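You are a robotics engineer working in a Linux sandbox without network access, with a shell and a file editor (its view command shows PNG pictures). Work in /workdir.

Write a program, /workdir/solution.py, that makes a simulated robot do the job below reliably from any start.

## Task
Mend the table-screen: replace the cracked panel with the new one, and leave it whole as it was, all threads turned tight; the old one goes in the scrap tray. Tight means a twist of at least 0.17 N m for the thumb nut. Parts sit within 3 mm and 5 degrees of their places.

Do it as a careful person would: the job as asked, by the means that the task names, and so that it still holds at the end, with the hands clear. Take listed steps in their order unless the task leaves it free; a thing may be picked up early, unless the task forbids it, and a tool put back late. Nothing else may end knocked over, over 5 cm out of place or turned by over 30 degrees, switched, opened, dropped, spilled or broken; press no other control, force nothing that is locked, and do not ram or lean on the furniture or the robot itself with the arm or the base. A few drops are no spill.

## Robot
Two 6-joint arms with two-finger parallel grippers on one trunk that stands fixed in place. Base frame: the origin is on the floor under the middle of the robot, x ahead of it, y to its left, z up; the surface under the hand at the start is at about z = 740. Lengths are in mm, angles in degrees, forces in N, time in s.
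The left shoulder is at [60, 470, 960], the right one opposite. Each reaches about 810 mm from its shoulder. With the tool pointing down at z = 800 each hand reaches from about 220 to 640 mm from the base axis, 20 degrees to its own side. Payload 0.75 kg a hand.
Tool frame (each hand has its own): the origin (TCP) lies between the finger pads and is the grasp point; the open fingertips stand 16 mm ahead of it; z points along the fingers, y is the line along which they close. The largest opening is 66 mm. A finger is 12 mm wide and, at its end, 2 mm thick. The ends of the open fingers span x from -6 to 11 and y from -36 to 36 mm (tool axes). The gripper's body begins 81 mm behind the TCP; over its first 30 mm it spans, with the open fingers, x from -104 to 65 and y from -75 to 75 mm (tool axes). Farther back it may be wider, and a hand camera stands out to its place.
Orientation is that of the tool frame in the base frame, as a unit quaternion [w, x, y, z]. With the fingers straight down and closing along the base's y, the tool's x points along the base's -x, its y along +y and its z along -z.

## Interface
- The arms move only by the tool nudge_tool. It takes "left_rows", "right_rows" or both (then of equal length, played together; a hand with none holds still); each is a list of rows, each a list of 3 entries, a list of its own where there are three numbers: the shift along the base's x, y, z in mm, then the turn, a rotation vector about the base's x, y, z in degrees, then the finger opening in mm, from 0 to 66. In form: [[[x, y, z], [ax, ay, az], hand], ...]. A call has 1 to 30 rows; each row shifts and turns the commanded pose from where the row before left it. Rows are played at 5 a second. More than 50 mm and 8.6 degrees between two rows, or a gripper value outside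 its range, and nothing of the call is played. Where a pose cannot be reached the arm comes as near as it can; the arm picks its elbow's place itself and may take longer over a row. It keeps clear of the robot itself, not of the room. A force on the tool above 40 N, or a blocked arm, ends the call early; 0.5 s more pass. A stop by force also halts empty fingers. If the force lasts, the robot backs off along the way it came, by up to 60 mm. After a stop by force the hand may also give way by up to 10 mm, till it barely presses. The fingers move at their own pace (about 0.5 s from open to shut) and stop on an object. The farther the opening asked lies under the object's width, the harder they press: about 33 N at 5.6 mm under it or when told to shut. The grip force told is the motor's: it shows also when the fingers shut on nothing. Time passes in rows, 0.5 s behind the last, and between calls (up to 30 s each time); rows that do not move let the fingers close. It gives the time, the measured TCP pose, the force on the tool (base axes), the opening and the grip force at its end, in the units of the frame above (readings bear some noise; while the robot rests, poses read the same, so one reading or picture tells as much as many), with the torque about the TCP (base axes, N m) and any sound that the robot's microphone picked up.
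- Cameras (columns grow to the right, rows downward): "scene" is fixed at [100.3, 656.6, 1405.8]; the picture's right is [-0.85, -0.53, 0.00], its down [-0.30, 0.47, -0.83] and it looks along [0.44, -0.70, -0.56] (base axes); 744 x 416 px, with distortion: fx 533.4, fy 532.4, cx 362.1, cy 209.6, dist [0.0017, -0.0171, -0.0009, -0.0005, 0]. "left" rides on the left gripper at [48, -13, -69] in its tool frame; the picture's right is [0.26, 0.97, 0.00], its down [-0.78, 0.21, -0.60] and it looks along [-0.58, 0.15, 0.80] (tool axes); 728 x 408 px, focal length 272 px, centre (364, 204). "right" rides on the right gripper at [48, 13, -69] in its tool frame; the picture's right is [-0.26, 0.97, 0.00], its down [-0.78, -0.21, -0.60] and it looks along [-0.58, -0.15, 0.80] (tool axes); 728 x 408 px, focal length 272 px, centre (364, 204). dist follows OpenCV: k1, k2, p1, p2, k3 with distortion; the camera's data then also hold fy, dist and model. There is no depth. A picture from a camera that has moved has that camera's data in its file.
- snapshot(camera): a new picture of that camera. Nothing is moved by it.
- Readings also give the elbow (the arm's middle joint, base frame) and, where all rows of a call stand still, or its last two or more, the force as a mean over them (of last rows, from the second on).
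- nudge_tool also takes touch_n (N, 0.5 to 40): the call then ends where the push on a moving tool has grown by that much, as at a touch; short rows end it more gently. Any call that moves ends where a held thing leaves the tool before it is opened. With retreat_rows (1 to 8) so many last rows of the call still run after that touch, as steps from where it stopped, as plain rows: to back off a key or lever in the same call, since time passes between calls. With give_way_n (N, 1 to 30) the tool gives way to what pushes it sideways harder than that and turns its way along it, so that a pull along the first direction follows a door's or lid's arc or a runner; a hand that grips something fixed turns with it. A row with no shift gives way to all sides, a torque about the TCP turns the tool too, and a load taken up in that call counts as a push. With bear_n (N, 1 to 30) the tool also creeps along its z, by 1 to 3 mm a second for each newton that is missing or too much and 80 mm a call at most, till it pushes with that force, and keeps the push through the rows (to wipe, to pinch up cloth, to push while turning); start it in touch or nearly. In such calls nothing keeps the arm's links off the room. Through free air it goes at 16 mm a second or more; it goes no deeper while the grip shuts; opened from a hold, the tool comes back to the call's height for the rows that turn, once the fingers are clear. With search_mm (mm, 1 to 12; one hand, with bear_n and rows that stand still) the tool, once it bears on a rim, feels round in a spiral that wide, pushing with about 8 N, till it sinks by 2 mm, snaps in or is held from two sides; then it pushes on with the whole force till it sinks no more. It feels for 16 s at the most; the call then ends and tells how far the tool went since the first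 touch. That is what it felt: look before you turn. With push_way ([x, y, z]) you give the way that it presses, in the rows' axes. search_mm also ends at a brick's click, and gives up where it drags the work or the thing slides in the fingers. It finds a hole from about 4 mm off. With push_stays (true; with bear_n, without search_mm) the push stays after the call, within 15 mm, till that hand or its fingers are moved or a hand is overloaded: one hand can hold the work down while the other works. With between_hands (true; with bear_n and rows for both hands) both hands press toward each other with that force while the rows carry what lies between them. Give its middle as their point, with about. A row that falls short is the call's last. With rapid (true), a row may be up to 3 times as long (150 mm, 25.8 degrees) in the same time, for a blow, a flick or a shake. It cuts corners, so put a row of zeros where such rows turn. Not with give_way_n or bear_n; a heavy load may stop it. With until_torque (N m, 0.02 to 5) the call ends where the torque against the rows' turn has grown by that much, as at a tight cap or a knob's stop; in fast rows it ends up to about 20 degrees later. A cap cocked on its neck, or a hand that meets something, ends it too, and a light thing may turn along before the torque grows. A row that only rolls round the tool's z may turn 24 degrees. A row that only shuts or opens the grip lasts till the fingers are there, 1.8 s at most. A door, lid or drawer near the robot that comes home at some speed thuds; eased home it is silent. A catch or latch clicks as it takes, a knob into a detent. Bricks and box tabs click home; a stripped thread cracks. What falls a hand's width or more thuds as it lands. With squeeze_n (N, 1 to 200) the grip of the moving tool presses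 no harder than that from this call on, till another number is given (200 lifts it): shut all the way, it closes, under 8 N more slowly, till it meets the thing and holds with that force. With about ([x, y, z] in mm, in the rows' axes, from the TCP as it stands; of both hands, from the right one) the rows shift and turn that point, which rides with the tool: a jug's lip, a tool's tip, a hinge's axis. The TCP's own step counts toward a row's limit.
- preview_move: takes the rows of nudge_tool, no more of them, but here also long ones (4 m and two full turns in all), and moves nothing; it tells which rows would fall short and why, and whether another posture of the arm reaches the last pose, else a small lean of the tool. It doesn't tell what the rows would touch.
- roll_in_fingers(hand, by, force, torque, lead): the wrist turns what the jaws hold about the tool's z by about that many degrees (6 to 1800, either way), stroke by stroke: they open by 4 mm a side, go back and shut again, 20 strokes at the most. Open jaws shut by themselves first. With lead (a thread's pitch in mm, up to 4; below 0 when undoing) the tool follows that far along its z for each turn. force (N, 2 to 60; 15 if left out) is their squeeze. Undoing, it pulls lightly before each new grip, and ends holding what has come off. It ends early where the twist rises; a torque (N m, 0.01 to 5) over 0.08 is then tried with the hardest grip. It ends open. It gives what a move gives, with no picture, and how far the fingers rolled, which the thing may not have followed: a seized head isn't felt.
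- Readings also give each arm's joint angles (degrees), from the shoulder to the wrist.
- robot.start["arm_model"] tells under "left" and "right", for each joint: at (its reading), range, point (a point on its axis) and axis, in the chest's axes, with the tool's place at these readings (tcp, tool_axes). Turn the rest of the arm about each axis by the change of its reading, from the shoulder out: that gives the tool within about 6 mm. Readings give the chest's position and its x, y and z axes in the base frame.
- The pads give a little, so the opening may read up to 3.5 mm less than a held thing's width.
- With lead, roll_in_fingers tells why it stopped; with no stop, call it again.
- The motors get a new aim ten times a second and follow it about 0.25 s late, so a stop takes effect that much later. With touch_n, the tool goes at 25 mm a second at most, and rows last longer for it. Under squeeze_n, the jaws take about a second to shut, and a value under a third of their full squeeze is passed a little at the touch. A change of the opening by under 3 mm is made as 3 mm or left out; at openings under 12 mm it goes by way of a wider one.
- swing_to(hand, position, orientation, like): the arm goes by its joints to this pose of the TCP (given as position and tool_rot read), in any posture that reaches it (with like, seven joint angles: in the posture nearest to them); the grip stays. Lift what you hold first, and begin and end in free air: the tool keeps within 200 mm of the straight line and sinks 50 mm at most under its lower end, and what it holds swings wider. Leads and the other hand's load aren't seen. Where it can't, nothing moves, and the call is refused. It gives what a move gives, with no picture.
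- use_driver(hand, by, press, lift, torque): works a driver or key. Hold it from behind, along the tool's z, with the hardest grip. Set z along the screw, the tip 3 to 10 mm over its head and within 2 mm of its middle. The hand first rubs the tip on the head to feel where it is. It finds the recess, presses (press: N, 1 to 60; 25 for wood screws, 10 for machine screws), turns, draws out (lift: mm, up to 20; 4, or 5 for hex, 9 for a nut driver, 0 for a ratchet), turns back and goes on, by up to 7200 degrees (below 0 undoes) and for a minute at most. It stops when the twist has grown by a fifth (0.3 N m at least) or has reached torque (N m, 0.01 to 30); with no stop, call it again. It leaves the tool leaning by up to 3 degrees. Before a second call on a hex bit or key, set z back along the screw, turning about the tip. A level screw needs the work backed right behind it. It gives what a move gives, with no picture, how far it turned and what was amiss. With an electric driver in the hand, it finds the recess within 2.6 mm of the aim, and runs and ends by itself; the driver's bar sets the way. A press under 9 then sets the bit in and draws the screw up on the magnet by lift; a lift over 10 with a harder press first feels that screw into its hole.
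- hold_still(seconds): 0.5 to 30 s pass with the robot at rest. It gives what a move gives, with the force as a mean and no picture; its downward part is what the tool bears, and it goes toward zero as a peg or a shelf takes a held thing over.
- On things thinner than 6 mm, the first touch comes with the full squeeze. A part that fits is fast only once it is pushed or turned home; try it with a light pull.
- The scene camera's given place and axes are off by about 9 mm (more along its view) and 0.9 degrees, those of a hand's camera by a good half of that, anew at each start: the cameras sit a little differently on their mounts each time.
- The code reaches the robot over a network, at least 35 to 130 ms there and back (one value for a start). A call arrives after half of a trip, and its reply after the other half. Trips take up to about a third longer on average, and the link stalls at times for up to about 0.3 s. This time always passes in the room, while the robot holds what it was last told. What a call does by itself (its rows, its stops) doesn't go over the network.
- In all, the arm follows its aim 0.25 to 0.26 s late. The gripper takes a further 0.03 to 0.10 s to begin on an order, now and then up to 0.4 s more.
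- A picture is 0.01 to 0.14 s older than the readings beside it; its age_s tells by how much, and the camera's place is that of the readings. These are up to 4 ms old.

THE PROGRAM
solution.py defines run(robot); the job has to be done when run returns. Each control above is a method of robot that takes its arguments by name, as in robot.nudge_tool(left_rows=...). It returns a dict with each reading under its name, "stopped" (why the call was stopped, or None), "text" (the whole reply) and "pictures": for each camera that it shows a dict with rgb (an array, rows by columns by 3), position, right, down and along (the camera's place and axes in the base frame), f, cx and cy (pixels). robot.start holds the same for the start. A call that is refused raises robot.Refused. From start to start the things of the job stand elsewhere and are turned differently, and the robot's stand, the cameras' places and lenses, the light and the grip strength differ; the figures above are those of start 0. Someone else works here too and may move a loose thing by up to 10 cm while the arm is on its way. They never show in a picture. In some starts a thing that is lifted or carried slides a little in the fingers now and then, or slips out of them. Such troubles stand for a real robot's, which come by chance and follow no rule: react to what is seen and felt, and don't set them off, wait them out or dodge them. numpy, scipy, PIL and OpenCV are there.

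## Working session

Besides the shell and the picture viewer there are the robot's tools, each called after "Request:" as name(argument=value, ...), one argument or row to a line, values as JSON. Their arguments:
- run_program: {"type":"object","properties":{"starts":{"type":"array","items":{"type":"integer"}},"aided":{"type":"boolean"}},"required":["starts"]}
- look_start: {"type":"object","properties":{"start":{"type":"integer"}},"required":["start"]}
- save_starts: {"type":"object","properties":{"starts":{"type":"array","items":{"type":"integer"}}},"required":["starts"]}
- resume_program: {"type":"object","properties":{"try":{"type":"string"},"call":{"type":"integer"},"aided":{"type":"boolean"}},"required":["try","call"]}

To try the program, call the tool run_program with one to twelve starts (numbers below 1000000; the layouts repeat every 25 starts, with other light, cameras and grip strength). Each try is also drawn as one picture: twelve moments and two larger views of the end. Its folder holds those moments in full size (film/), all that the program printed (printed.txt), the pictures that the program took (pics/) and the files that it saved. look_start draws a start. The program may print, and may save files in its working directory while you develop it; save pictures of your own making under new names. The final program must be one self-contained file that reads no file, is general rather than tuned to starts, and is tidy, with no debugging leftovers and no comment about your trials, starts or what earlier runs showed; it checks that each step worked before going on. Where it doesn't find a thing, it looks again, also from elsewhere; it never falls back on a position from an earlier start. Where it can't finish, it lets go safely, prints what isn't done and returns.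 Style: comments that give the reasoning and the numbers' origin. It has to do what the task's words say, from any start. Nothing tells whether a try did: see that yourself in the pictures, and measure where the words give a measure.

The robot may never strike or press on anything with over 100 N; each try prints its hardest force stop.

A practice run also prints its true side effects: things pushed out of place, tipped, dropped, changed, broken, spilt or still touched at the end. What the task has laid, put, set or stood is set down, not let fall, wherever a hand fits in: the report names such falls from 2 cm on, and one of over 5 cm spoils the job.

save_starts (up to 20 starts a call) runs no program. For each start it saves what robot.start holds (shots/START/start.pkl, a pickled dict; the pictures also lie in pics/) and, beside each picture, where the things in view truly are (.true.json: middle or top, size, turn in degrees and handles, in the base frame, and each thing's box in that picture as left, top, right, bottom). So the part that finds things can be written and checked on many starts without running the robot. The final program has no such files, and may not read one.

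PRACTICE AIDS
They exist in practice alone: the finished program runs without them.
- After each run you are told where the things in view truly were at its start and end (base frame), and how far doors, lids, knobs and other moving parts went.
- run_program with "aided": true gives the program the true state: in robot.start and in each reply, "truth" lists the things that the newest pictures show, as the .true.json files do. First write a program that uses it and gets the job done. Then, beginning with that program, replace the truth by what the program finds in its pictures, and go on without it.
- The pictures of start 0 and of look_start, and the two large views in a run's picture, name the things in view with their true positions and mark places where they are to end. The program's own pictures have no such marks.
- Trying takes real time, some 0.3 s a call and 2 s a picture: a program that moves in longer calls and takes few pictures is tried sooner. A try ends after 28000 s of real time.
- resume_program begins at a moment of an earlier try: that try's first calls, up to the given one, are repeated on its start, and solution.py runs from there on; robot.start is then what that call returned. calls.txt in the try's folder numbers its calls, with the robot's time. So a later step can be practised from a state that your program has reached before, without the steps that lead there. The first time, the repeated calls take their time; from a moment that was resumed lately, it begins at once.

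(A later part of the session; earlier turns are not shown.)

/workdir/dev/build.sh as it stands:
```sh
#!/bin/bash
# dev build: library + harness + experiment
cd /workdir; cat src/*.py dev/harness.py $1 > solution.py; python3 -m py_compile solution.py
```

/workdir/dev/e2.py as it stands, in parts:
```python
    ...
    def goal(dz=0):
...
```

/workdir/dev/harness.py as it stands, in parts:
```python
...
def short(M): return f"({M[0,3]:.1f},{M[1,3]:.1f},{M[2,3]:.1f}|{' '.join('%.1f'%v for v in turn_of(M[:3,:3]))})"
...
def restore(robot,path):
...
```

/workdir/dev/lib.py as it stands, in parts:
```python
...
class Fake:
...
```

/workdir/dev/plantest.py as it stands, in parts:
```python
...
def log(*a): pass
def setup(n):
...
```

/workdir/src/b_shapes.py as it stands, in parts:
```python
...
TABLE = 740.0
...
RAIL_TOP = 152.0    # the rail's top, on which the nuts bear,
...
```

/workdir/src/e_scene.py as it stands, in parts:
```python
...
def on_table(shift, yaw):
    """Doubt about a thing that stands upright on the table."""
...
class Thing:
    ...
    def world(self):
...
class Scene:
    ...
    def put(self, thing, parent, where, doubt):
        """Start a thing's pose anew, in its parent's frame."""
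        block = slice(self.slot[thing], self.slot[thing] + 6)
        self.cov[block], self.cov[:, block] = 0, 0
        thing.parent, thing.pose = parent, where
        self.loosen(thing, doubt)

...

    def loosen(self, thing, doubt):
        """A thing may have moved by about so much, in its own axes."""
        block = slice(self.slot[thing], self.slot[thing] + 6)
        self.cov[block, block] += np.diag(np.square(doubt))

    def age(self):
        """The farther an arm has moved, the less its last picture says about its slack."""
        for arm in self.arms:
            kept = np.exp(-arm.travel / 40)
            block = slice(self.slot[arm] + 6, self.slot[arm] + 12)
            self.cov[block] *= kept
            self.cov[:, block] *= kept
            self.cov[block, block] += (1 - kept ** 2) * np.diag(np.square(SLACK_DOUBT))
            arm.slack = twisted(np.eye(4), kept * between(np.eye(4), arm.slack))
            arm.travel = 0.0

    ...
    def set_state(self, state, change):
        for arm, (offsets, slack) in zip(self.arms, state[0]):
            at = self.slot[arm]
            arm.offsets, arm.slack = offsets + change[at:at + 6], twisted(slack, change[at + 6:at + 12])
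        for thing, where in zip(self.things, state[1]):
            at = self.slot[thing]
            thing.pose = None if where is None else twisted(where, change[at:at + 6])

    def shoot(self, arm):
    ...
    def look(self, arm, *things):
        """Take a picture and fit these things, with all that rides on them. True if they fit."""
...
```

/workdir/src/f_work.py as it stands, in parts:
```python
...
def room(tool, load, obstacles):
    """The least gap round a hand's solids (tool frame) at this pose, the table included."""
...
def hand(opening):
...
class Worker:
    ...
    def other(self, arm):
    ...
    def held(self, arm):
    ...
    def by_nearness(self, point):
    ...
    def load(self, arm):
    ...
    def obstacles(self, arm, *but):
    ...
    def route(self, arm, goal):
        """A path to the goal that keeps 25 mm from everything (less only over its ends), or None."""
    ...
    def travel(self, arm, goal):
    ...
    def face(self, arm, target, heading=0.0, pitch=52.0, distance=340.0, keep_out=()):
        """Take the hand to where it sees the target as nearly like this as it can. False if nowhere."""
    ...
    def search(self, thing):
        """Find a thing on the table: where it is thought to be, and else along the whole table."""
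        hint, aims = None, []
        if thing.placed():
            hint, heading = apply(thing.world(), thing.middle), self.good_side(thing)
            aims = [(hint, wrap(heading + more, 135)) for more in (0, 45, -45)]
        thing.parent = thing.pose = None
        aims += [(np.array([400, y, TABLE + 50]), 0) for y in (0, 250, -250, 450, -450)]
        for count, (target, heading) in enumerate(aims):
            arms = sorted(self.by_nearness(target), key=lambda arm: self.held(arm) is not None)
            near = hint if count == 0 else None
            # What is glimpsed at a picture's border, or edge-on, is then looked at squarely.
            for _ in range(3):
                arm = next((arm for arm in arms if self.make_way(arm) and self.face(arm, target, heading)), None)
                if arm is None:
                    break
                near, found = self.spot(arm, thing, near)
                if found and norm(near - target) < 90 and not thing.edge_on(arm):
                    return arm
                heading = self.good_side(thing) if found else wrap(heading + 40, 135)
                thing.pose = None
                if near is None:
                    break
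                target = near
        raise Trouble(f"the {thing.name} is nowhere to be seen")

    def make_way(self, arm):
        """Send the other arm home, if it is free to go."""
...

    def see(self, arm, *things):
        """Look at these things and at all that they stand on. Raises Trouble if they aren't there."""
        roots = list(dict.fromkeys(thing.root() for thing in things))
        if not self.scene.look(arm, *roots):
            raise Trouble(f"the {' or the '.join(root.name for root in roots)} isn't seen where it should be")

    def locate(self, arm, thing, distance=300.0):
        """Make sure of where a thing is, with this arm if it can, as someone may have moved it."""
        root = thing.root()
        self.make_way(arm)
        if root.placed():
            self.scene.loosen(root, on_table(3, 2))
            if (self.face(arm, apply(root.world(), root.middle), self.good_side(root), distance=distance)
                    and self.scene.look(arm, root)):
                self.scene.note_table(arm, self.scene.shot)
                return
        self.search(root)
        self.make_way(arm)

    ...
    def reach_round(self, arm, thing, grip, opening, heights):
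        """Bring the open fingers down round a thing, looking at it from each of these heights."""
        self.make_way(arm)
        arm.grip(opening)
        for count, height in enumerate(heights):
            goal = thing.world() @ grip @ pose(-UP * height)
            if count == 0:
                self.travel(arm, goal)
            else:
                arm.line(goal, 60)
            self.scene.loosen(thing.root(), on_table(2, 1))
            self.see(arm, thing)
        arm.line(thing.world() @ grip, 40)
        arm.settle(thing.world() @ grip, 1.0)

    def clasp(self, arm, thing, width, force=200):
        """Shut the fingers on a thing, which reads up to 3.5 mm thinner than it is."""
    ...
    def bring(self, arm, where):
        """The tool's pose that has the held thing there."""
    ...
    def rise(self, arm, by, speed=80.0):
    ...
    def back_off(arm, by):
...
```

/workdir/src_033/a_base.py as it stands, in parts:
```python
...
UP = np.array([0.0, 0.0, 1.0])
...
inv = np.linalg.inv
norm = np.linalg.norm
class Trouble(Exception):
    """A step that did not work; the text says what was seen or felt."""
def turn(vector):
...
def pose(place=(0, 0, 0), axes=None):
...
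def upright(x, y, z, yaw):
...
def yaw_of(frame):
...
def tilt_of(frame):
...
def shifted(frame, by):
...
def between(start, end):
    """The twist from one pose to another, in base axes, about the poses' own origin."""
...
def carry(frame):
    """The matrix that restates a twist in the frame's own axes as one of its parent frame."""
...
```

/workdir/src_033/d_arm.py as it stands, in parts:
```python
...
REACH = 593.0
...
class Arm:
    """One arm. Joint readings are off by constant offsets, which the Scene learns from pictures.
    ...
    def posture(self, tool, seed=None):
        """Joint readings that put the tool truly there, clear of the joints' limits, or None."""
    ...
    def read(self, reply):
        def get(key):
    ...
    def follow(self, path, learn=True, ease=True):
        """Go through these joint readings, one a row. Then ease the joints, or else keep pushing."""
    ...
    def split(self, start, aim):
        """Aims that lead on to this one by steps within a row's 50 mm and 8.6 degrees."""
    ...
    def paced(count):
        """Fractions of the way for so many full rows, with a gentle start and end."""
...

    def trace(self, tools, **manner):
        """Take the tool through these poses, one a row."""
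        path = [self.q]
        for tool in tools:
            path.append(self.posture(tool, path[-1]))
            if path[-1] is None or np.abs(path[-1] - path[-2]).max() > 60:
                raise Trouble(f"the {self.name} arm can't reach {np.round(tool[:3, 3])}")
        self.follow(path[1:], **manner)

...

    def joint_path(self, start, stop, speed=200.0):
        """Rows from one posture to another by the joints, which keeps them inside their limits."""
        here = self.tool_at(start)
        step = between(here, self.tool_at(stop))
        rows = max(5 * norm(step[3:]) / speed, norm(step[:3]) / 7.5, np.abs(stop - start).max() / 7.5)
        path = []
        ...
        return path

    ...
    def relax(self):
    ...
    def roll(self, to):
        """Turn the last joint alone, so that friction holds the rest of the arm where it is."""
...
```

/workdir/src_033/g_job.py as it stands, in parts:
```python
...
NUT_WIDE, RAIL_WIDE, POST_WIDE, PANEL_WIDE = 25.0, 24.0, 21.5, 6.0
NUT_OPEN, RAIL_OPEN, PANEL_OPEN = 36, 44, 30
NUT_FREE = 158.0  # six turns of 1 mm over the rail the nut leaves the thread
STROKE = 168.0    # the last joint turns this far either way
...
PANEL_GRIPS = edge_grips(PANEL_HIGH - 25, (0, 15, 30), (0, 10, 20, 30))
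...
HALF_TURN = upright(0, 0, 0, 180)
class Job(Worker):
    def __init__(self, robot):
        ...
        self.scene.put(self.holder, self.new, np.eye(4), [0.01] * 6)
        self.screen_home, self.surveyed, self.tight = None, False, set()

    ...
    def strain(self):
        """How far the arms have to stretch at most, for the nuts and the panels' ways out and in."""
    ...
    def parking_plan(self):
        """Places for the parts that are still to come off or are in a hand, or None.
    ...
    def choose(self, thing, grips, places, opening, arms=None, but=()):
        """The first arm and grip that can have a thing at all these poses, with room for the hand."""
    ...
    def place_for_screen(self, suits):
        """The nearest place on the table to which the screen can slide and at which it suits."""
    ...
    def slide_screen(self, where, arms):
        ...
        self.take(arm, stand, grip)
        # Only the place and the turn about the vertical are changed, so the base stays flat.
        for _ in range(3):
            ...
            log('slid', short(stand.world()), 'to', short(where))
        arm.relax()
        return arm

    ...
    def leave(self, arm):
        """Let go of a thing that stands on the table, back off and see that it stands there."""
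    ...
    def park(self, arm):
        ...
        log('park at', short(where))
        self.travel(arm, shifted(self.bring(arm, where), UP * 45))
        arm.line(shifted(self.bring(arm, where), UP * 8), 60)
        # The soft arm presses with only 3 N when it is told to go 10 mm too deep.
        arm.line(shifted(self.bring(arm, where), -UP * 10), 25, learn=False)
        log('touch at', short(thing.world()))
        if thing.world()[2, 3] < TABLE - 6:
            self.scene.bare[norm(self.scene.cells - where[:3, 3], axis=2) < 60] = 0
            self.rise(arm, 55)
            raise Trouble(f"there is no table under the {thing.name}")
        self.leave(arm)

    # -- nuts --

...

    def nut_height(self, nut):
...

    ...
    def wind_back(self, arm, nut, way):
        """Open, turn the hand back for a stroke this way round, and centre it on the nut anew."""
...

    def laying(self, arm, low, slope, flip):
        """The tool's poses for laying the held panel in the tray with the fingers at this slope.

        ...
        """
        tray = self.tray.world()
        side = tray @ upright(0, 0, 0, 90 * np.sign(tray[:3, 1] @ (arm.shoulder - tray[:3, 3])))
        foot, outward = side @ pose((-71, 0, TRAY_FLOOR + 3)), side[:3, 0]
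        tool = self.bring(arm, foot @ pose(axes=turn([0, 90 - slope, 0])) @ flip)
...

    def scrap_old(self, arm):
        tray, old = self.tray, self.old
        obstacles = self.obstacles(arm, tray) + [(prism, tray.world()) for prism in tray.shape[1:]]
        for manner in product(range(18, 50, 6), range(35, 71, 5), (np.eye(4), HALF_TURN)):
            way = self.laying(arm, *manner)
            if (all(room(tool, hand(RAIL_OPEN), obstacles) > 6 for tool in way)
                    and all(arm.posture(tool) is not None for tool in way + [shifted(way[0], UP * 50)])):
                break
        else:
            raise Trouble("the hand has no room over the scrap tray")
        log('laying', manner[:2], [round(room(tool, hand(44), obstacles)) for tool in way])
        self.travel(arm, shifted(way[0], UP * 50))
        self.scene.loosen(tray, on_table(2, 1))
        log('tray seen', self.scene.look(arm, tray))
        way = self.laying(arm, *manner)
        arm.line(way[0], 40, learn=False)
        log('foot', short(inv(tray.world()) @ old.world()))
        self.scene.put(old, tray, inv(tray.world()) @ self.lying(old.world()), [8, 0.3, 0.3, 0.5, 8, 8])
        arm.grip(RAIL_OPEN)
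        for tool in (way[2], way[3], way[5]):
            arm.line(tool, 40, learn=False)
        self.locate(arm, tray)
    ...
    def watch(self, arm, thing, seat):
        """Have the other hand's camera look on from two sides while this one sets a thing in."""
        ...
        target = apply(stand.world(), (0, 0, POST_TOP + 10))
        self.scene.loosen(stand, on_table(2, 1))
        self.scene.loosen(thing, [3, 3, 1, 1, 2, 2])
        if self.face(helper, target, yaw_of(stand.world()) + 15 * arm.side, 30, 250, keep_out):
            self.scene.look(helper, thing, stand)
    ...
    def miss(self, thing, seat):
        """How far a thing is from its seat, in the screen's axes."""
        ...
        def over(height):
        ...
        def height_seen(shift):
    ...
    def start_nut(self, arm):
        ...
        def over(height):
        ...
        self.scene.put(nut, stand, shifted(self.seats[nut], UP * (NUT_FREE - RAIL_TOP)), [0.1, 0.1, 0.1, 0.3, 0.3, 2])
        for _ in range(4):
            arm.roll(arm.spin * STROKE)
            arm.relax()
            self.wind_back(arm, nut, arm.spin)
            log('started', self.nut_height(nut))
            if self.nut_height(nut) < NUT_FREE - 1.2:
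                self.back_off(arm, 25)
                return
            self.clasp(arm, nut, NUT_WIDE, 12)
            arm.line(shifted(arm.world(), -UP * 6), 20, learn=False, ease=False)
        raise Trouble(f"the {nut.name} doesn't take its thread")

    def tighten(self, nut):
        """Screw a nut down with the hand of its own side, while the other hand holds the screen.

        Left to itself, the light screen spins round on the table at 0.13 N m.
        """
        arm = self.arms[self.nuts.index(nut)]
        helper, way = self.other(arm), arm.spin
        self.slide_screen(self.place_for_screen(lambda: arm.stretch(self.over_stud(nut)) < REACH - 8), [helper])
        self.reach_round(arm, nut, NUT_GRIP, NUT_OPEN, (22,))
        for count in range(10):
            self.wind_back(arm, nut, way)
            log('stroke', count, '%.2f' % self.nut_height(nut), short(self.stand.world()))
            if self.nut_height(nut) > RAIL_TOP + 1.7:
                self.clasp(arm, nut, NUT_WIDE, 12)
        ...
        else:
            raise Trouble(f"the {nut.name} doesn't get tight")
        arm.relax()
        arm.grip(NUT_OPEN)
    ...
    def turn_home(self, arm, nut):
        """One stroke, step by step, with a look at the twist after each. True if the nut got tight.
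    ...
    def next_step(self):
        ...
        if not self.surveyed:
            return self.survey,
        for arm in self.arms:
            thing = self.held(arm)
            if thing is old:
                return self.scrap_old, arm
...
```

```bash
cd /workdir; grep -n "STEP\|slid\|TROUBLE\|park at\|touch at\|laying\|foot\|lies" runs/033_start1/log.txt runs/033_start11/log.txt runs/033_start2/log.txt | cut -c5-190 | head -70
```

```text
/033_start1/log.txt:2:[12 12s] STEP survey
/033_start1/log.txt:10:[31 96s] STEP draw_near
/033_start1/log.txt:14:[43 160s] slid (392.1,104.7,742.3|1.1 0.4 -2.3) to (378.4,106.7,740.0|0.0 0.0 0.3)
/033_start1/log.txt:16:[45 164s] slid (384.7,103.6,742.7|1.2 0.3 -0.8) to (378.4,106.7,740.0|0.0 0.0 0.3)
/033_start1/log.txt:18:[47 166s] slid (384.3,103.6,742.9|1.2 0.4 -0.8) to (378.4,106.7,740.0|0.0 0.0 0.3)
/033_start1/log.txt:21:[52 172s] STEP draw_near
/033_start1/log.txt:25:[63 227s] slid (381.6,103.2,741.5|0.9 0.5 -1.8) to (368.4,106.7,740.0|0.0 0.0 0.3)
/033_start1/log.txt:27:[65 230s] slid (376.0,102.4,741.6|0.9 0.5 -1.2) to (368.4,106.7,740.0|0.0 0.0 0.3)
/033_start1/log.txt:29:[67 233s] slid (371.3,105.6,741.6|0.9 0.5 -0.6) to (368.4,106.7,740.0|0.0 0.0 0.3)
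/033_start1/log.txt:32:[72 239s] STEP unscrew left thumb nut
/033_start1/log.txt:51:[123 357s] STEP park left
/033_start1/log.txt:52:[123 357s] park at (480.0,80.0,740.0|-0.0 -0.0 -90.0)
/033_start1/log.txt:53:[127 381s] touch at (482.7,77.6,740.3|0.2 -0.9 -90.0)
/033_start1/log.txt:56:[131 386s] STEP unscrew right thumb nut
/033_start1/log.txt:75:[183 498s] STEP park left
/033_start1/log.txt:76:[183 498s] park at (480.0,130.0,740.0|-0.0 -0.0 -90.0)
/033_start1/log.txt:77:[187 518s] touch at (482.9,127.6,739.7|0.1 -0.9 -90.0)
/033_start1/log.txt:80:[191 523s] STEP lift_rail
/033_start1/log.txt:85:[201 546s] STEP park left
/033_start1/log.txt:86:[201 546s] park at (320.0,390.0,740.0|0.0 0.0 0.0)
/033_start1/log.txt:87:[205 558s] TROUBLE the left arm was stopped in row 6 (left hand): the force on the tool passed its limit at 54 N (the readings are from after the stop); the comman
/033_start1/log.txt:90:[208 560s] STEP park left
/033_start1/log.txt:91:[208 560s] park at (320.0,390.0,740.0|0.0 0.0 0.0)
/033_start1/log.txt:92:[212 568s] TROUBLE the left arm was stopped in row 5 (left hand): the force on the tool passed its limit at 56 N (the readings are from after the stop); the comman
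/033_start1/log.txt:95:[215 571s] STEP park left
/033_start1/log.txt:96:[215 571s] park at (320.0,390.0,740.0|0.0 0.0 0.0)
/033_start1/log.txt:97:[219 579s] TROUBLE the left arm was stopped in row 4 (left hand): the force on the tool passed its limit at 58 N (the readings are from after the stop); the comman
/033_start1/log.txt:100:[222 581s] STEP park left
/033_start1/log.txt:101:[222 581s] park at (320.0,390.0,740.0|0.0 0.0 0.0)
/033_start1/log.txt:102:[226 589s] TROUBLE the left arm was stopped in row 4 (left hand): the force on the tool passed its limit at 61 N (the readings are from after the stop); the comma
/033_start1/log.txt:105:[229 591s] STEP park left
/033_start1/log.txt:106:[229 591s] park at (320.0,390.0,740.0|0.0 0.0 0.0)
/033_start1/log.txt:107:[233 599s] TROUBLE the left arm was stopped in row 5 (left hand): the force on the tool passed its limit at 52 N (the readings are from after the stop); the comma
/033_start11/log.txt:2:[12 11s] STEP survey
/033_start11/log.txt:11:[30 94s] STEP draw_near
/033_start11/log.txt:15:[41 157s] slid (330.5,145.8,742.2|0.7 0.0 -1.8) to (321.3,147.5,740.1|-0.0 -0.0 0.3)
/033_start11/log.txt:17:[43 160s] slid (321.6,146.9,743.1|0.7 0.1 -0.1) to (321.3,147.5,740.1|-0.0 -0.0 0.3)
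/033_start11/log.txt:20:[48 166s] STEP unscrew left thumb nut
/033_start11/log.txt:39:[96 279s] STEP park left
/033_start11/log.txt:40:[96 279s] park at (430.0,220.0,740.0|-0.0 -0.0 -90.0)
/033_start11/log.txt:41:[100 300s] touch at (431.9,218.8,739.9|0.2 -0.6 -90.5)
/033_start11/log.txt:44:[104 304s] STEP unscrew right thumb nut
/033_start11/log.txt:63:[159 419s] STEP park left
/033_start11/log.txt:64:[159 419s] park at (430.0,160.0,740.0|0.0 0.0 90.0)
/033_start11/log.txt:65:[162 433s] touch at (432.1,158.6,739.9|-0.6 -0.1 90.0)
/033_start11/log.txt:68:[166 438s] STEP lift_rail
/033_start11/log.txt:73:[176 462s] STEP park left
/033_start11/log.txt:74:[176 462s] park at (280.0,420.0,740.0|0.0 0.0 0.0)
/033_start11/log.txt:75:[180 474s] TROUBLE the left arm was stopped in row 7 (left hand): the force on the tool passed its limit at 40 N (the readings are from after the stop); the comma
/033_start11/log.txt:78:[183 477s] STEP park left
/033_start11/log.txt:79:[183 477s] park at (280.0,420.0,740.0|0.0 0.0 0.0)
/033_start11/log.txt:80:[187 485s] TROUBLE the left arm was stopped in row 7 (left hand): the force on the tool passed its limit at 52 N (the readings are from after the stop); the comma
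/033_start11/log.txt:83:[190 488s] STEP park left
/033_start11/log.txt:84:[190 488s] park at (280.0,420.0,740.0|0.0 0.0 0.0)
/033_start11/log.txt:85:[194 497s] TROUBLE the left arm was stopped in row 7 (left hand): the force on the tool passed its limit at 45 N (the readings are from after the stop); the comma
/033_start11/log.txt:88:[197 499s] STEP park left
/033_start11/log.txt:89:[197 499s] park at (280.0,420.0,740.0|0.0 0.0 0.0)
/033_start11/log.txt:90:[201 508s] TROUBLE the left arm was stopped in row 8 (left hand): the force on the tool passed its limit at 52 N (the readings are from after the stop); the comma
/033_start11/log.txt:93:[204 510s] STEP park left
/033_start11/log.txt:94:[204 510s] park at (280.0,420.0,740.0|0.0 0.0 0.0)
/033_start11/log.txt:95:[208 519s] TROUBLE the left arm was stopped in row 7 (left hand): the force on the tool passed its limit at 50 N (the readings are from after the stop); the comma
/033_start2/log.txt:2:[12 12s] STEP survey
/033_start2/log.txt:10:[35 114s] STEP draw_near
/033_start2/log.txt:14:[48 156s] slid (405.7,53.5,740.1|0.1 0.2 -0.4) to (407.2,55.0,740.0|-0.0 -0.0 -0.3)
/033_start2/log.txt:17:[53 162s] STEP unscrew left thumb nut
/033_start2/log.txt:36:[112 286s] STEP park left
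/033_start2/log.txt:37:[112 286s] park at (300.0,140.0,740.0|0.0 0.0 180.0)
/033_start2/log.txt:38:[116 309s] touch at (302.1,138.0,736.6|0.4 -0.6 -179.9)
/033_start2/log.txt:40:[120 313s] TROUBLE the left thumb nut isn't seen where it should be
/033_start2/log.txt:43:[124 317s] STEP unscrew right thumb nut
```

```bash
cd /workdir; grep -v CHECKP runs/033_start3/log.txt | grep -n "" | sed -n '/STEP scrap_old/,$p' | cut -c1-175 | grep -v "fit . \(0.[89]\|1.0\)" | head -60; cat dev/calls.py
```

```text
74:[201 488s] STEP scrap_old right
75:[201 488s] laying (24, 70) [40, 40, 18, 7, 18, 40]
77:[204 501s] tray seen True
78:[205 505s] foot (-1.0,70.5,6.7|15.5 15.6 -89.0)
79:[206 506s] TROUBLE the right arm can't reach [ 367. -270.  839.]
80:[210 509s] STEP fetch new panel    
83:[220 538s] STEP set_in left 
87:[230 572s] seen [  0.02  -0.37   0.18   1.49   0.06 124.66]
88:[234 577s] settled [ -0.17  -0.32   0.04   1.45  -0.77 127.44]
90:[236 580s] seen [  0.65  -0.55   0.15   0.99   2.11 110.97]
92:[238 586s] seen [ 0.1  -0.31  0.1   1.1   0.68 -0.89]
94:[242 591s] free [-0.08 -0.05  0.09 -0.11  0.   -0.49]
95:[242 591s] STEP fetch rail    
98:[252 619s] STEP set_in right 
102:[261 640s] seen [-0.16 -0.66 -0.5  -0.68 -0.57 28.5 ]
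103:[265 646s] settled [ 0.24 -0.06  0.19 -0.29  1.48 30.34]
105:[267 648s] seen [-0.39  0.49 -0.12  0.24 -1.19 16.14]
107:[269 651s] seen [-0.08 -0.07 -0.09  1.62 -0.71 -0.62]
109:[273 656s] free [ 0.17  0.01 -0.16  0.49  0.24 -0.42]
110:[273 656s] STEP fetch_nut left thumb nut
114:[287 685s] STEP start_nut left
118:[294 698s] hover [ -0.61   0.07 117.82   0.84  -0.16  20.78]
119:[298 703s] settled [  0.07  -0.15 117.81  -0.23   1.13  13.85]
120:[299 706s] lowered [ -0.67  -0.05 117.72  -0.38   0.35   5.71]
122:[300 706s] seen [ -0.58   0.08 117.49   0.28  -0.18   5.58]
124:[308 720s] started 157.07358640104815
125:[312 728s] TROUBLE the left arm was stopped in row 13 (left hand): the held thing left the tool; the commanded pose is now the measured one
126:[316 732s] STEP fetch_nut right thumb nut
129:[324 753s] TROUBLE the right arm was stopped in row 6 (right hand): the force on the tool passed its limit at 40 N (the readings are from after the stop); the commanded po
130:[328 756s] STEP fetch_nut right thumb nut
133:[335 773s] TROUBLE the right arm was stopped in row 6 (right hand): the force on the tool passed its limit at 42 N (the readings are from after the stop); the commanded po
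134:[339 776s] STEP fetch_nut right thumb nut
137:[346 792s] TROUBLE the right arm was stopped in row 6 (right hand): the force on the tool passed its limit at 41 N (the readings are from after the stop); the commanded po
138:[347 797s] EST screen(433.9,-34.6,739.5|0.1 0.1 -0.5) nutR(330.4,-119.1,740.2|0.0 0.0 -0.1) tray(376.1,-296.4,739.8|0.0 0.0 0.0)
import pickle,sys,glob
C,_=pickle.load(open(glob.glob(f'/workdir/runs/{sys.argv[1]}*/calls.pkl')[0] if '/' not in sys.argv[1] else sys.argv[1]+'/calls.pkl','rb'))
lo,hi=int(sys.argv[2]),int(sys.argv[3])
for n,name,k,r,t in C:
    if lo<=n<=hi:
        if name=='snapshot': print(n,'snap',k['camera']); continue
        a='left' if 'left_rows' in k or k.get('hand')=='left' else 'right'
        print(n,a[0],{x[:5]:((len(y),y[-1][2]) if 'rows' in x else y) for x,y in k.items()},r[a+'_position'],r[a+'_joint angles'],r[a+'_grip_width'],r[a+'_wrist_force'],str(t)[:90])
```

```bash
cd /workdir; cat dev/plantest.py dev/plantest2.py; python3 dev/calls.py runs/033_start3 202 210 | cut -c1-220; grep -n "STEP scrap_old" -A8 runs/033_start2/log.txt | cut -c1-170 | head -12; python3 - <<'E'
exec(open('/workdir/dev/lib.py').read())
print(Arm(Fake(0),'right').limits)
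E
```

```text
exec(open('/workdir/dev/lib.py').read())
import json
def true_things(n):
    T={}
    for f in glob.glob(f'/workdir/shots/{n}/pics/*.true.json'):
        for t in json.load(open(f))['things']:
            if 'centre' in t: T[t['name']]=t
    return T
def log(*a): pass
def setup(n):
    job=Job(Fake(n)); T=true_things(n); sc=job.scene
    s=T['table screen stand']['centre']
    sc.put(job.stand,None,upright(s[0],s[1],740,0),[1]*6); job.screen_home=job.stand.world(); sc.put(job.leaflet,None,job.screen_home,[1]*6)
    t=T['new panel']; sc.put(job.new,None,upright(*t['centre'][:2],748,t['yaw']+90),[1]*6)
    t=T['scrap tray']; sc.put(job.tray,None,upright(*t['centre'][:2],740,t['yaw']+90),[1]*6)
    c=sc.cells; bare=(c[...,0]>s[0]-207)&(c[...,1]>s[1]-350)&(c[...,1]<s[1]+385)&(c[...,0]<s[0]+65)
    for prism,frame in sc.solids([job.tray,job.holder]):
        if prism.corners[:,2].min()<4: bare&=prism.gap(apply(inv(frame),c+[0,0,3.5]))>5
    sc.bare=np.float32(bare)
    for arm in job.arms: arm.q=arm.posture(job.home(arm))
    return job
if __name__=='__main__':
  for n in map(int,sys.argv[1:]):
    job=setup(n); sc=job.scene; t0=time.time(); out=[n,tuple(job.stand.pose[:2,3].round().astype(int).tolist())]
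    try:
        w=job.stand.pose if job.strain()<REACH-3 and job.parking_plan() is not None else job.working_place(); h=job.stand.pose; a,g=job.choose(job.stand,POST_GRIPS,[h,w],RAIL_OPEN,job.arms[::-1]); out+=[a.name[0],round(tilt_of(g))]; out+=['->',(w[:2,3]-job.stand.pose[:2,3]).round(),f'{time.time()-t0:.1f}s']; job.stand.pose=w
        for t,p in job.parking_plan().items(): out+=[t.name[:5],(job.rail_hand()[0] if t is job.rail else job.nut_arm(t)).name[0],(p[:2,3]-w[:2,3]).round(),round(yaw_of(p))]
    except Exception as e: out+=[repr(e)]
    print(*out,f'{time.time()-t0:.1f}s',flush=True)
exec(open('/workdir/dev/plantest.py').read().split("if __name__")[0])
for n in map(int,sys.argv[1:]):
    job=setup(n); sc=job.scene; t0=time.time(); h=job.stand.pose; out=[n,tuple(h[:2,3].round().astype(int).tolist())]
    sc.hand_over(job.holder,None,[1]*6); job.new.pose=None; job.old.pose=None
    for arm,nut in zip(job.arms,job.nuts):
        try:
            w=job.place_for_screen(lambda: arm.stretch(job.over_stud(nut))<REACH-8); hp=job.other(arm)
            a,g=job.choose(job.stand,[g for g in POST_GRIPS if g[1,3]*hp.side>0],[h,w],RAIL_OPEN,[hp]); out+=[arm.name[0],(w-h)[:2,3].round(),round(tilt_of(g))]
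        except Exception as e: out+=[arm.name[0],repr(e)]
    print(*out,f'{time.time()-t0:.1f}s',flush=True)
202 r {'right': (30, 0.0)} [394.0, -216.4, 1066.9] [32.0, -2.5, 0.0, 95.0, 11.9, 66.6, -75.4] 5.1 [6.0, 3.6, 1.0] []
203 r {'right': (20, 0.0)} [365.4, -271.9, 895.1] [28.4, -2.7, 0.0, 131.7, 18.3, 27.0, -157.4] 5.1 [3.0, 1.3, -0.4] []
204 snap right
205 r {'right': (12, 0.0)} [365.3, -268.5, 845.8] [29.1, 5.1, 0.0, 134.7, 28.5, 16.6, -167.6] 5.1 [-0.7, -0.4, -0.8] []
206 r {'right': (1, 44.0)} [364.9, -268.0, 845.9] [29.1, 5.1, 0.0, 134.7, 29.1, 16.8, -168.1] 44.0 [-1.3, 0.7, -1.4] []
207 l {'left_': (1, 44.0)} [235.3, 323.2, 1082.0] [36.6, -25.5, 0.0, 110.7, 3.8, 93.5, 40.0] 43.7 [0.0, -0.6, -0.3] []
208 l {'left_': (1, 44.0)} [235.3, 323.2, 1082.0] [36.6, -25.5, 0.0, 110.7, 3.8, 93.5, 40.0] 43.7 [0.6, -0.9, -0.4] []
209 r {'right': (1, 44.0)} [365.0, -267.5, 846.0] [29.1, 5.1, 0.0, 134.7, 29.4, 16.8, -168.4] 44.0 [1.9, -0.5, -0.5] []
210 r {'right': (1, 44.0)} [365.0, -267.5, 846.0] [29.1, 5.1, 0.0, 134.7, 29.4, 16.8, -168.4] 44.0 [0.6, 0.4, -0.7] []
82:[220 541s] STEP scrap_old right
83-[220 541s] laying (30, 55) [38, 21, 16, 7, 22, 40]
84-[220 541s] TROUBLE the right arm has no free way to [ 406. -136.  883.]
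85-[220 541s] CHECKPOINT 220t
86-[223 554s] CHECKPOINT 223
87:[223 554s] STEP scrap_old right
88-[223 554s] laying (30, 55) [38, 21, 16, 7, 22, 40]
89-[223 554s] TROUBLE the right arm has no free way to [ 406. -136.  883.]
90-[223 554s] CHECKPOINT 223t
91-[226 566s] CHECKPOINT 226
92:[226 566s] STEP scrap_old right
93-[226 566s] laying (30, 55) [38, 21, 16, 7, 22, 40]
[[-175.  175.]
 [-104.   70.]
 [   2.  178.]
 [-175.  175.]
 [-105.  126.]
 [-175.  175.]]
```

```bash
cd /workdir; cat > /tmp/t.py <<'E'
exec(open('/workdir/dev/lib.py').read())
job=restore(None,'/workdir/runs/033_start2/ck_220.pkl'); arm=job.arms[1]
print('q',arm.q,short(arm.world()),short(job.tray.world()),short(job.stand.world()))
tray=job.tray; obstacles = job.obstacles(arm, tray) + [(prism, tray.world()) for prism in tray.shape[1:]]
for manner in product(range(18, 50, 6), range(35, 71, 5), (np.eye(4), HALF_TURN)):
    way=job.laying(arm,*manner); r=min(room(t,hand(44),obstacles) for t in way)
    if r>6:
        qs=[arm.posture(t) for t in [shifted(way[0],UP*50)]+way]
        print(manner[:2],manner[2][0,0].round(),round(r),*[None if q is None else q.round() for q in (qs[0],qs[1],qs[3],qs[-1])], room(shifted(way[0],UP*50),job.load(arm),job.obstacles(arm)).__round__())
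E
OMP_NUM_THREADS=1 python3 /tmp/t.py | cut -c1-200 | head -24
```

```text
q [ 48.07  37.81  50.28  22.1   70.08 132.2 ] (409.4,28.1,994.0|-110.4 -111.3 -29.3) (431.4,-146.2,739.9|-0.0 0.0 1.0) (407.4,52.1,739.7|-0.1 -0.1 0.5)
(24, 70) 1.0 7 [  49.   16.  109.  -25.   23. -106.] [ 49.  22. 111. -38.  16. -93.] [  32.   31.  102.   30.   39. -171.] [  29.   22.  104.   27.   47. -169.] 12
(30, 55) 1.0 7 [ 42.  13. 122.  90.   2. 142.] [  42.   21.  123.  -13.   -9. -116.] [ 26.  30. 109.  58.  39. 159.] [ 23.  20. 110.  50.  46. 166.] 12
(30, 55) -1.0 7 [25. 48. 59. 43. 91.  6.] [25. 52. 61. 43. 87.  2.] [ 24.  34. 100.  53.  42. -16.] [ 21.  25. 102.  47.  49. -11.] 12
(30, 60) 1.0 8 [  45.   14.  118.  -14.    7. -115.] [  45.   21.  120. -128.    3.   -1.] [ 28.  30. 107.  48.  38. 170.] None 12
(30, 60) -1.0 8 [27. 50. 54. 40. 94. 12.] [27. 53. 56. 39. 89.  8.] [26. 34. 98. 44. 42. -7.] [ 23.  25. 100.  39.  49.  -3.] 11
(30, 65) 1.0 10 [  47.   15.  114.  -22.   15. -108.] [ 47.  21. 116. -47.   8. -83.] None None 13
(30, 70) 1.0 11 [  49.   16.  109.  -25.   23. -106.] [ 49.  22. 111. -38.  16. -93.] [  33.   30.  102.   29.   40. -170.] [  30.   21.  103.   26.   48. -169.] 12
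(36, 45) 1.0 8 [ 37.  15. 128. 144.  18.  89.] [ 37.  24. 128. 156.  26.  76.] [ 22.  30. 112.  74.  44. 142.] [ 19.  21. 113.  65.  49. 151.] 12
(36, 45) -1.0 8 [21. 48. 66. 51. 88. -6.] [ 21.  53.  67.  51.  85. -10.] [ 21.  34. 103.  68.  46. -32.] [ 17.  25. 105.  61.  52. -25.] 12
(36, 50) 1.0 9 [ 40.  14. 125. 139.  10.  94.] [  40.   22.  126.  -21.  -18. -107.] [ 24.  30. 110.  66.  41. 151.] [ 21.  20. 111.  57.  47. 159.] 12
(36, 50) -1.0 9 [23. 48. 63. 47. 89. -0.] [23. 52. 64. 47. 85. -4.] [ 23.  33. 102.  61.  44. -24.] [ 19.  25. 103.  54.  50. -18.] 12
(36, 55) 1.0 10 [ 42.  13. 122.  90.   2. 142.] [  42.   21.  123.  -13.   -9. -116.] [ 27.  29. 108.  57.  39. 161.] [ 23.  20. 110.  49.  46. 168.] 12
(36, 55) -1.0 10 [25. 48. 59. 43. 91.  6.] [25. 52. 61. 43. 87.  2.] [ 25.  33. 100.  52.  42. -15.] [ 22.  24. 101.  46.  49. -10.] 12
(36, 60) 1.0 13 [  45.   14.  118.  -14.    7. -115.] [  45.   21.  120. -128.    3.   -1.] [ 29.  29. 106.  47.  39. 171.] None 12
(36, 60) -1.0 13 [27. 50. 54. 40. 94. 12.] [27. 53. 56. 39. 89.  8.] [27. 33. 98. 43. 42. -6.] [24. 24. 99. 39. 49. -2.] 11
(36, 65) 1.0 18 [  47.   15.  114.  -22.   15. -108.] [ 47.  21. 116. -47.   8. -83.] None None 13
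(36, 70) 1.0 11 [  49.   16.  109.  -25.   23. -106.] [ 49.  22. 111. -38.  16. -93.] [  33.   30.  101.   29.   41. -169.] [  30.   21.  103.   26.   49. -168.] 12
(42, 40) 1.0 8 [ 35.  17. 130. 146.  27.  87.] [ 35.  27. 130. 154.  35.  77.] [ 21.  31. 113.  79.  47. 136.] [ 17.  21. 114.  70.  52. 145.] 13
(42, 40) -1.0 8 [ 20.  48.  69.  54.  88. -12.] [ 20.  54.  69.  55.  85. -16.] [ 19.  35. 104.  74.  49. -38.] [ 16.  26. 106.  67.  54. -31.] 13
(42, 45) 1.0 14 [ 37.  15. 128. 144.  18.  89.] [ 37.  24. 128. 156.  26.  76.] [ 23.  30. 111.  73.  44. 144.] [ 19.  20. 113.  64.  50. 153.] 12
(42, 45) -1.0 14 [21. 48. 66. 51. 88. -6.] [ 21.  53.  67.  51.  85. -10.] [ 21.  34. 103.  68.  46. -31.] [ 18.  25. 104.  60.  52. -24.] 12
(42, 50) 1.0 15 [ 40.  14. 125. 139.  10.  94.] [  40.   22.  126.  -21.  -18. -107.] [ 25.  29. 110.  65.  41. 152.] [ 21.  19. 111.  57.  48. 161.] 12
(42, 50) -1.0 15 [23. 48. 63. 47. 89. -0.] [23. 52. 64. 47. 85. -4.] [ 23.  33. 102.  60.  44. -23.] [ 20.  24. 103.  53.  50. -16.] 12
```

```bash
cd /workdir; python3 - <<'E'
def sub(p,old,new,cnt=1):
    s=open(p).read(); assert s.count(old)>=1,(p,old[:60]); assert cnt==0 or s.count(old)==cnt,(p,old[:60],s.count(old)); open(p,'w').write(s.replace(old,new))
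def span(p,a,b,new):
    s=open(p).read(); i=s.index(a); j=s.index(b,i) if b else len(s); open(p,'w').write(s[:i]+new+s[j:])
A='src/d_arm.py'
span(A,'    def trace(self, tools','    def joint_path(','''    def straight(self, start, goal, speed):
        """The tool's poses, one a row, on a straight line (speed in mm/s)."""
        step = between(start, goal)
        count = int(np.ceil(5 * max(norm(step[3:]) / speed, norm(step[:3]) / 30)))
        return [pose(start[:3, 3] + part * step[3:], turn(part * step[:3]) @ start[:3, :3])
                for part in self.paced(count)]

    def trace(self, tools, q):
        """The postures that lead on from this one through these poses without a jump, or None."""
        path = [q]
        for tool in tools:
            path.append(self.posture(tool, path[-1]))
            if path[-1] is None or np.abs(path[-1] - path[-2]).max() > 60:
                return None
        return path[1:]

    def smooth(self, stops):
        """If straight lines through these poses keep well off the joints' limits and a straight wrist."""
        q = self.posture(stops[0])
        tools = [tool for start, goal in zip(stops, stops[1:]) for tool in self.straight(start, goal, 150)]
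        path = None if q is None else self.trace(tools, q)
        return path is not None and all(q[4] > 20 and (np.abs(q - self.limits.T) > 8).all() for q in path)

    def line(self, goal, speed=100.0, **manner):
        path = self.trace(self.straight(self.world(), goal, speed), self.q)
        if path is None:
            raise Trouble(f"the {self.name} arm can't reach {np.round(goal[:3, 3])}")
        self.follow(path, **manner)

    def touch_down(self, goal, beyond):
        """Lower the tool by short steps toward a pose till it is held up. False if it sinks this far past.

        Friction hides a light touch from the force reading, but the soft arm simply stays behind.
        A step presses with 15 N at most, even near the shoulder, where the arm gives 2.2 N/mm.
        """
        stalls = 0
        while stalls < 2:
            height = self.world()[2, 3]
            if height < goal[2, 3] - beyond:
                return False
            self.line(shifted(goal, UP * (height - goal[2, 3] - 5 - 2 * stalls)), 25, learn=False)
            stalls = stalls + 1 if self.world()[2, 3] > height - 1.5 else 0
        return True

''')
S='src/e_scene.py'
span(S,'    def loosen(self','    def age(','''    def loosen(self, thing, doubt, frame=None):
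        """A thing may have moved by about so much, in its own axes or in those of this frame."""
        block = slice(self.slot[thing], self.slot[thing] + 6)
        axes = np.eye(6) if frame is None else carry(inv(thing.world()) @ frame)
        self.cov[block, block] += axes @ np.diag(np.square(doubt)) @ axes.T

    def unsettle(self, thing, shift, spin):
        """A thing may have slid by about so much: on the table, or else between the finger pads."""
        if thing.parent in self.arms and thing.name != "screen":
            self.loosen(thing, [spin / 5, spin, spin / 5, shift, shift / 8, shift], thing.parent.world())
        else:
            self.loosen(thing, on_table(shift, spin), pose(thing.world()[:3, 3]))

''')
sub(S,'''        block = slice(self.slot[thing], self.slot[thing] + 6)
        axes = carry(pose(axes=where[:3, :3].T))
        self.cov[block, block] += axes @ np.diag(np.square(on_table(30, 10))) @ axes.T
''','''        self.unsettle(thing, 30, 10)
''')
W='src/f_work.py'
sub(W,'''        thing.parent = thing.pose = None
        aims +=''','''        aims +=''')
sub(W,'''                thing.pose = None
                if near is None:''','''                if near is None:''')
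span(W,'    def see(self','    def locate(','''    def see(self, arm, *things):
        """Look at these things and at all that they stand on. Raises Trouble if they aren't there."""
        roots = list(dict.fromkeys(thing.root() for thing in things))
        if self.scene.look(arm, *roots):
            return
        for root in roots:
            self.scene.unsettle(root, 8, 6)
        if not self.scene.look(arm, *roots):
            raise Trouble(f"the {' or the '.join(root.name for root in roots)} isn't seen where it should be")

''')
sub(W,'self.scene.loosen(root, on_table(3, 2))','self.scene.unsettle(root, 3, 2)')
sub(W,'self.scene.loosen(thing.root(), on_table(2, 1))','self.scene.unsettle(thing.root(), 2, 1)')
J='src/g_job.py'
span(J,'        # Only the place and the turn about','        arm.relax()\n        return arm','''        beyond = np.zeros(3)
        for _ in range(4):
            # Only the place and the turn about the vertical are changed, so the base stays flat.
            here = stand.world()
            slide = upright(*where[:2, 3], 0, yaw_of(where)) @ inv(upright(*here[:2, 3], 0, yaw_of(here)))
            way = (where - here)[:3, 3] * [1, 1, 0]
            if norm(way) < 5 and abs(yaw_of(slide)) < 5:
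                break
            # The screen's drag holds the soft arm back, so it is aimed beyond, by what was missed so far.
            beyond += way * min(0.7, (8 if beyond.any() else 4) / max(norm(way), 1))
            arm.line(shifted(slide @ arm.world(), beyond), 30, learn=False)
            self.scene.loosen(stand, on_table(1, 2))
            self.see(arm, stand)
            log('slid', short(stand.world()), 'to', short(where))
''')
span(J,'''        self.travel(arm, shifted(self.bring(arm, where), UP * 45))''','    # -- nuts --','''        self.travel(arm, shifted(self.bring(arm, where), UP * 45))
        arm.line(shifted(self.bring(arm, where), UP * (12 if thing in self.nuts else 20)), 60)
        touched = arm.touch_down(self.bring(arm, where), 10)
        log('touch at', short(thing.world()))
        # It may have slid in the fingers, by as much as they overlap it, and so touch that much sooner.
        if not touched or thing.world()[2, 3] > TABLE + (10 if thing in self.nuts else 22):
            self.scene.bare[norm(self.scene.cells - where[:3, 3], axis=2) < 60] = 0
            self.rise(arm, 55)
            raise Trouble(f"there is no bare table under the {thing.name}")
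        self.leave(arm)

''')
sub(J,'def laying(self, arm, low, slope, flip):','def laying(self, arm, low, slope, flip, yaw):')
sub(J,'''        tray = self.tray.world()
        side = tray @ upright(0, 0, 0, 90 * np.sign(tray[:3, 1] @ (arm.shoulder - tray[:3, 3])))
''','''        side = self.tray.world() @ upright(0, 0, 0, yaw)
''')
span(J,'    def scrap_old(self','        log(\'foot\'','''    def scrap_old(self, arm):
        tray, old = self.tray, self.old
        obstacles = self.obstacles(arm, tray) + [(prism, tray.world()) for prism in tray.shape[1:]]
        for manner in product(range(18, 50, 6), range(35, 71, 5), (np.eye(4), HALF_TURN), (90, -90)):
            way = self.laying(arm, *manner)
            hover = shifted(way[0], UP * 50)
            if all(room(tool, hand(RAIL_OPEN), obstacles) > 6 for tool in way) and arm.smooth([hover] + way):
                path = self.route(arm, hover)
                if path is not None:
                    break
        else:
            raise Trouble("the hand has no room over the scrap tray")
        log('laying', manner[:2], manner[3], [round(room(tool, hand(44), obstacles)) for tool in way])
        if DEV.get('plan'): return manner
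        arm.follow(path)
        self.scene.unsettle(tray, 2, 1)
        log('tray seen', self.scene.look(arm, tray))
        way = self.laying(arm, *manner)
        arm.line(shifted(way[0], UP * 15), 40, learn=False)
        arm.touch_down(way[0], 2)
''')
span(J,'        self.scene.loosen(stand, on_table(2, 1))\n        self.scene.loosen(thing, [3, 3, 1, 1, 2, 2])','        if self.face(helper, target','''        self.scene.unsettle(stand, 2, 1)
        self.scene.unsettle(thing, 6, 5)
''')
sub(J,'''        self.make_way(arm)
        self.travel(arm, over(entry + 14))
        self.watch(arm, thing, seat)
''','''        # It is first held before the screen, as it may hang lower in the fingers than it was taken.
        self.make_way(arm)
        if norm(self.miss(thing, seat)[3:5]) > 10:
            self.travel(arm, shifted(over(entry + 14), -35 * stand.world()[:3, 0]))
        self.watch(arm, thing, seat)
        if self.miss(thing, seat)[5] > entry - 3 or norm(self.miss(thing, seat)[3:5]) > 10:
            arm.line(shifted(over(entry + 14), self.miss(thing, seat)[3] * stand.world()[:3, 0]), 40)
            arm.line(over(entry + 14), 40)
            height_seen(0.3)
''')
sub(J,'''        self.scene.loosen(stand, on_table(2, 1))
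        self.scene.loosen(nut, [1, 1, 0, 1, 1, 1])
''','''        self.scene.unsettle(stand, 2, 1)
        self.scene.unsettle(nut, 2.5, 3)
''')
span(J,'''        for _ in range(4):
            arm.roll(arm.spin * STROKE)''','    def tighten(','''        arm.roll(arm.spin * STROKE)
        arm.relax()
        self.run_down(arm, nut, NUT_FREE - 2.5)
        self.back_off(arm, 25)

    def run_down(self, arm, nut, height):
        """Spin a nut down to this height with a light grip. The hand ends open and wound back."""
        for count in range(12):
            self.wind_back(arm, nut, arm.spin)
            log('stroke', count, '%.2f' % self.nut_height(nut), short(self.stand.world()))
            if self.nut_height(nut) < height:
                return
            # If three strokes haven't brought it down, it is pressed into its thread once more.
            if count % 3 == 2 and self.nut_height(nut) > NUT_FREE - 1.2:
                self.clasp(arm, nut, NUT_WIDE)
                arm.line(shifted(arm.world(), -UP * 5), 20, learn=False, ease=False)
                arm.roll(arm.spin * STROKE)
                arm.relax()
            else:
                self.clasp(arm, nut, NUT_WIDE, 12)
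                arm.roll(arm.spin * STROKE)
        raise Trouble(f"the {nut.name} doesn't take its thread")

''')
span(J,'''        for count in range(10):
            self.wind_back(arm, nut, way)''','''        else:
            raise Trouble(f"the {nut.name} doesn't get tight")''','''        self.run_down(arm, nut, RAIL_TOP + 1.7)
        for _ in range(5):
            if self.turn_home(arm, nut):
                break
            self.wind_back(arm, nut, arm.spin)
''')
sub(J,'helper, way = self.other(arm), arm.spin','helper = self.other(arm)')
sub(J,'''            return self.survey,
''','''            return self.survey,
        if self.shaken:
            return self.look_over,
''')
sub(J,'self.screen_home, self.surveyed, self.tight = None, False, set()','self.screen_home, self.surveyed, self.shaken, self.tight = None, False, False, set()')
s=open(J).read()+'''        self.shaken = True

    def look_over(self):
        """See with a free hand where the screen stands now."""
        self.shaken = False
        free = [arm for arm in self.by_nearness(self.stand.world()[:3, 3]) if self.held(arm) is None]
        self.scene.unsettle(self.stand, 5, 5)
        self.locate(free[0], self.stand)
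'''
open(J,'w').write(s)
E
cat > dev/plantest3.py <<'E'
exec(open('/workdir/dev/plantest.py').read().split("if __name__")[0])
DEV['plan']=True
for n in map(int,sys.argv[1:]):
    job=setup(n); sc=job.scene; t0=time.time(); h=job.stand.pose; out=[n,tuple(h[:2,3].round().astype(int).tolist())]
    try:
        job.stand.pose=job.place_for_screen(lambda: job.strain() < REACH - 8 and job.parking_plan() is not None); out+=[(job.stand.pose-h)[:2,3].round()]
        for t,p in job.parking_plan().items(): sc.put(t,None,p,[1]*6)
        where=job.old.world(); arms=job.by_nearness(job.tray.world()[:3,3])[:1]
        arm,grip=job.choose(job.old,PANEL_GRIPS,[where,shifted(where,UP*132)],PANEL_OPEN,arms)
        arm.q=arm.posture(shifted(where,UP*132)@grip); arm.width=5; sc.put(job.old,arm,inv(grip),[1]*6); t0=time.time()
        m=job.scrap_old(arm); out+=[arm.name,round(tilt_of(grip)),m[:2],m[2][0,0].round(),m[3]]
    except Exception as e: out+=[repr(e)]
    print(*out,f'{time.time()-t0:.1f}s',flush=True)
E
export OMP_NUM_THREADS=1; python3 dev/plantest3.py $(seq 0 12) > /tmp/o1 & python3 dev/plantest3.py $(seq 13 24) > /tmp/o2; wait; cat /tmp/o1 /tmp/o2
```

```text
0 (440, 45) [-10. -10.] right 30 (30, 55) -1.0 -90 3.1s
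1 (490, 95) [-120.    0.] right 30 (24, 70) -1.0 -90 2.1s
2 (440, 95) [-40. -40.] right 30 (30, 55) -1.0 -90 3.3s
3 (440, -55) [-10.  20.] right 20 (24, 70) 1.0 90 2.8s
4 (490, 95) [-110.   10.] right 30 (24, 70) -1.0 -90 2.1s
5 (440, 45) [-10. -10.] right 30 (30, 55) -1.0 -90 3.0s
6 (440, -55) [-10.  20.] right 20 (24, 70) -1.0 -90 2.1s
7 (440, 95) [-50. -30.] right 30 (24, 70) -1.0 -90 2.7s
8 (440, 95) [-50. -30.] right 30 (30, 55) -1.0 -90 2.1s
9 (440, 45) [-10. -10.] right 30 (24, 70) -1.0 -90 2.9s
10 (440, -5) [0. 0.] right 30 (24, 70) -1.0 -90 2.8s
11 (440, 145) [-70. -30.] right 30 (24, 70) 1.0 -90 3.1s
12 (440, -55) [-10.  20.] right 20 (24, 70) -1.0 -90 2.3s
13 (440, -55) [-10.  20.] right 20 (24, 70) -1.0 -90 2.3s
14 (440, 95) [-40. -40.] right 30 (24, 70) -1.0 -90 2.5s
15 (440, -5) [0. 0.] right 30 (24, 70) -1.0 -90 2.1s
16 (440, -5) [0. 0.] right 30 (30, 55) 1.0 -90 4.2s
17 (490, 95) [-90. -40.] right 30 (30, 55) -1.0 -90 2.9s
18 (440, 95) [-60.  10.] right 30 (30, 55) -1.0 -90 3.2s
19 (440, 95) [-60.  10.] right 30 (30, 55) -1.0 -90 3.2s
20 (440, -5) [0. 0.] right 30 (30, 55) -1.0 -90 2.8s
21 (490, 95) [-120.    0.] right 30 (24, 70) 1.0 -90 3.5s
22 (440, 45) [-10. -10.] right 30 (30, 55) -1.0 -90 2.6s
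23 (440, -55) [-10.  20.] right 20 (30, 55) 1.0 -90 3.5s
24 (440, -5) [0. 0.] right 30 (24, 70) -1.0 -90 2.4s
```

```bash
cd /workdir; dev/build.sh dev/e7.py
```

```text
(no output)
```

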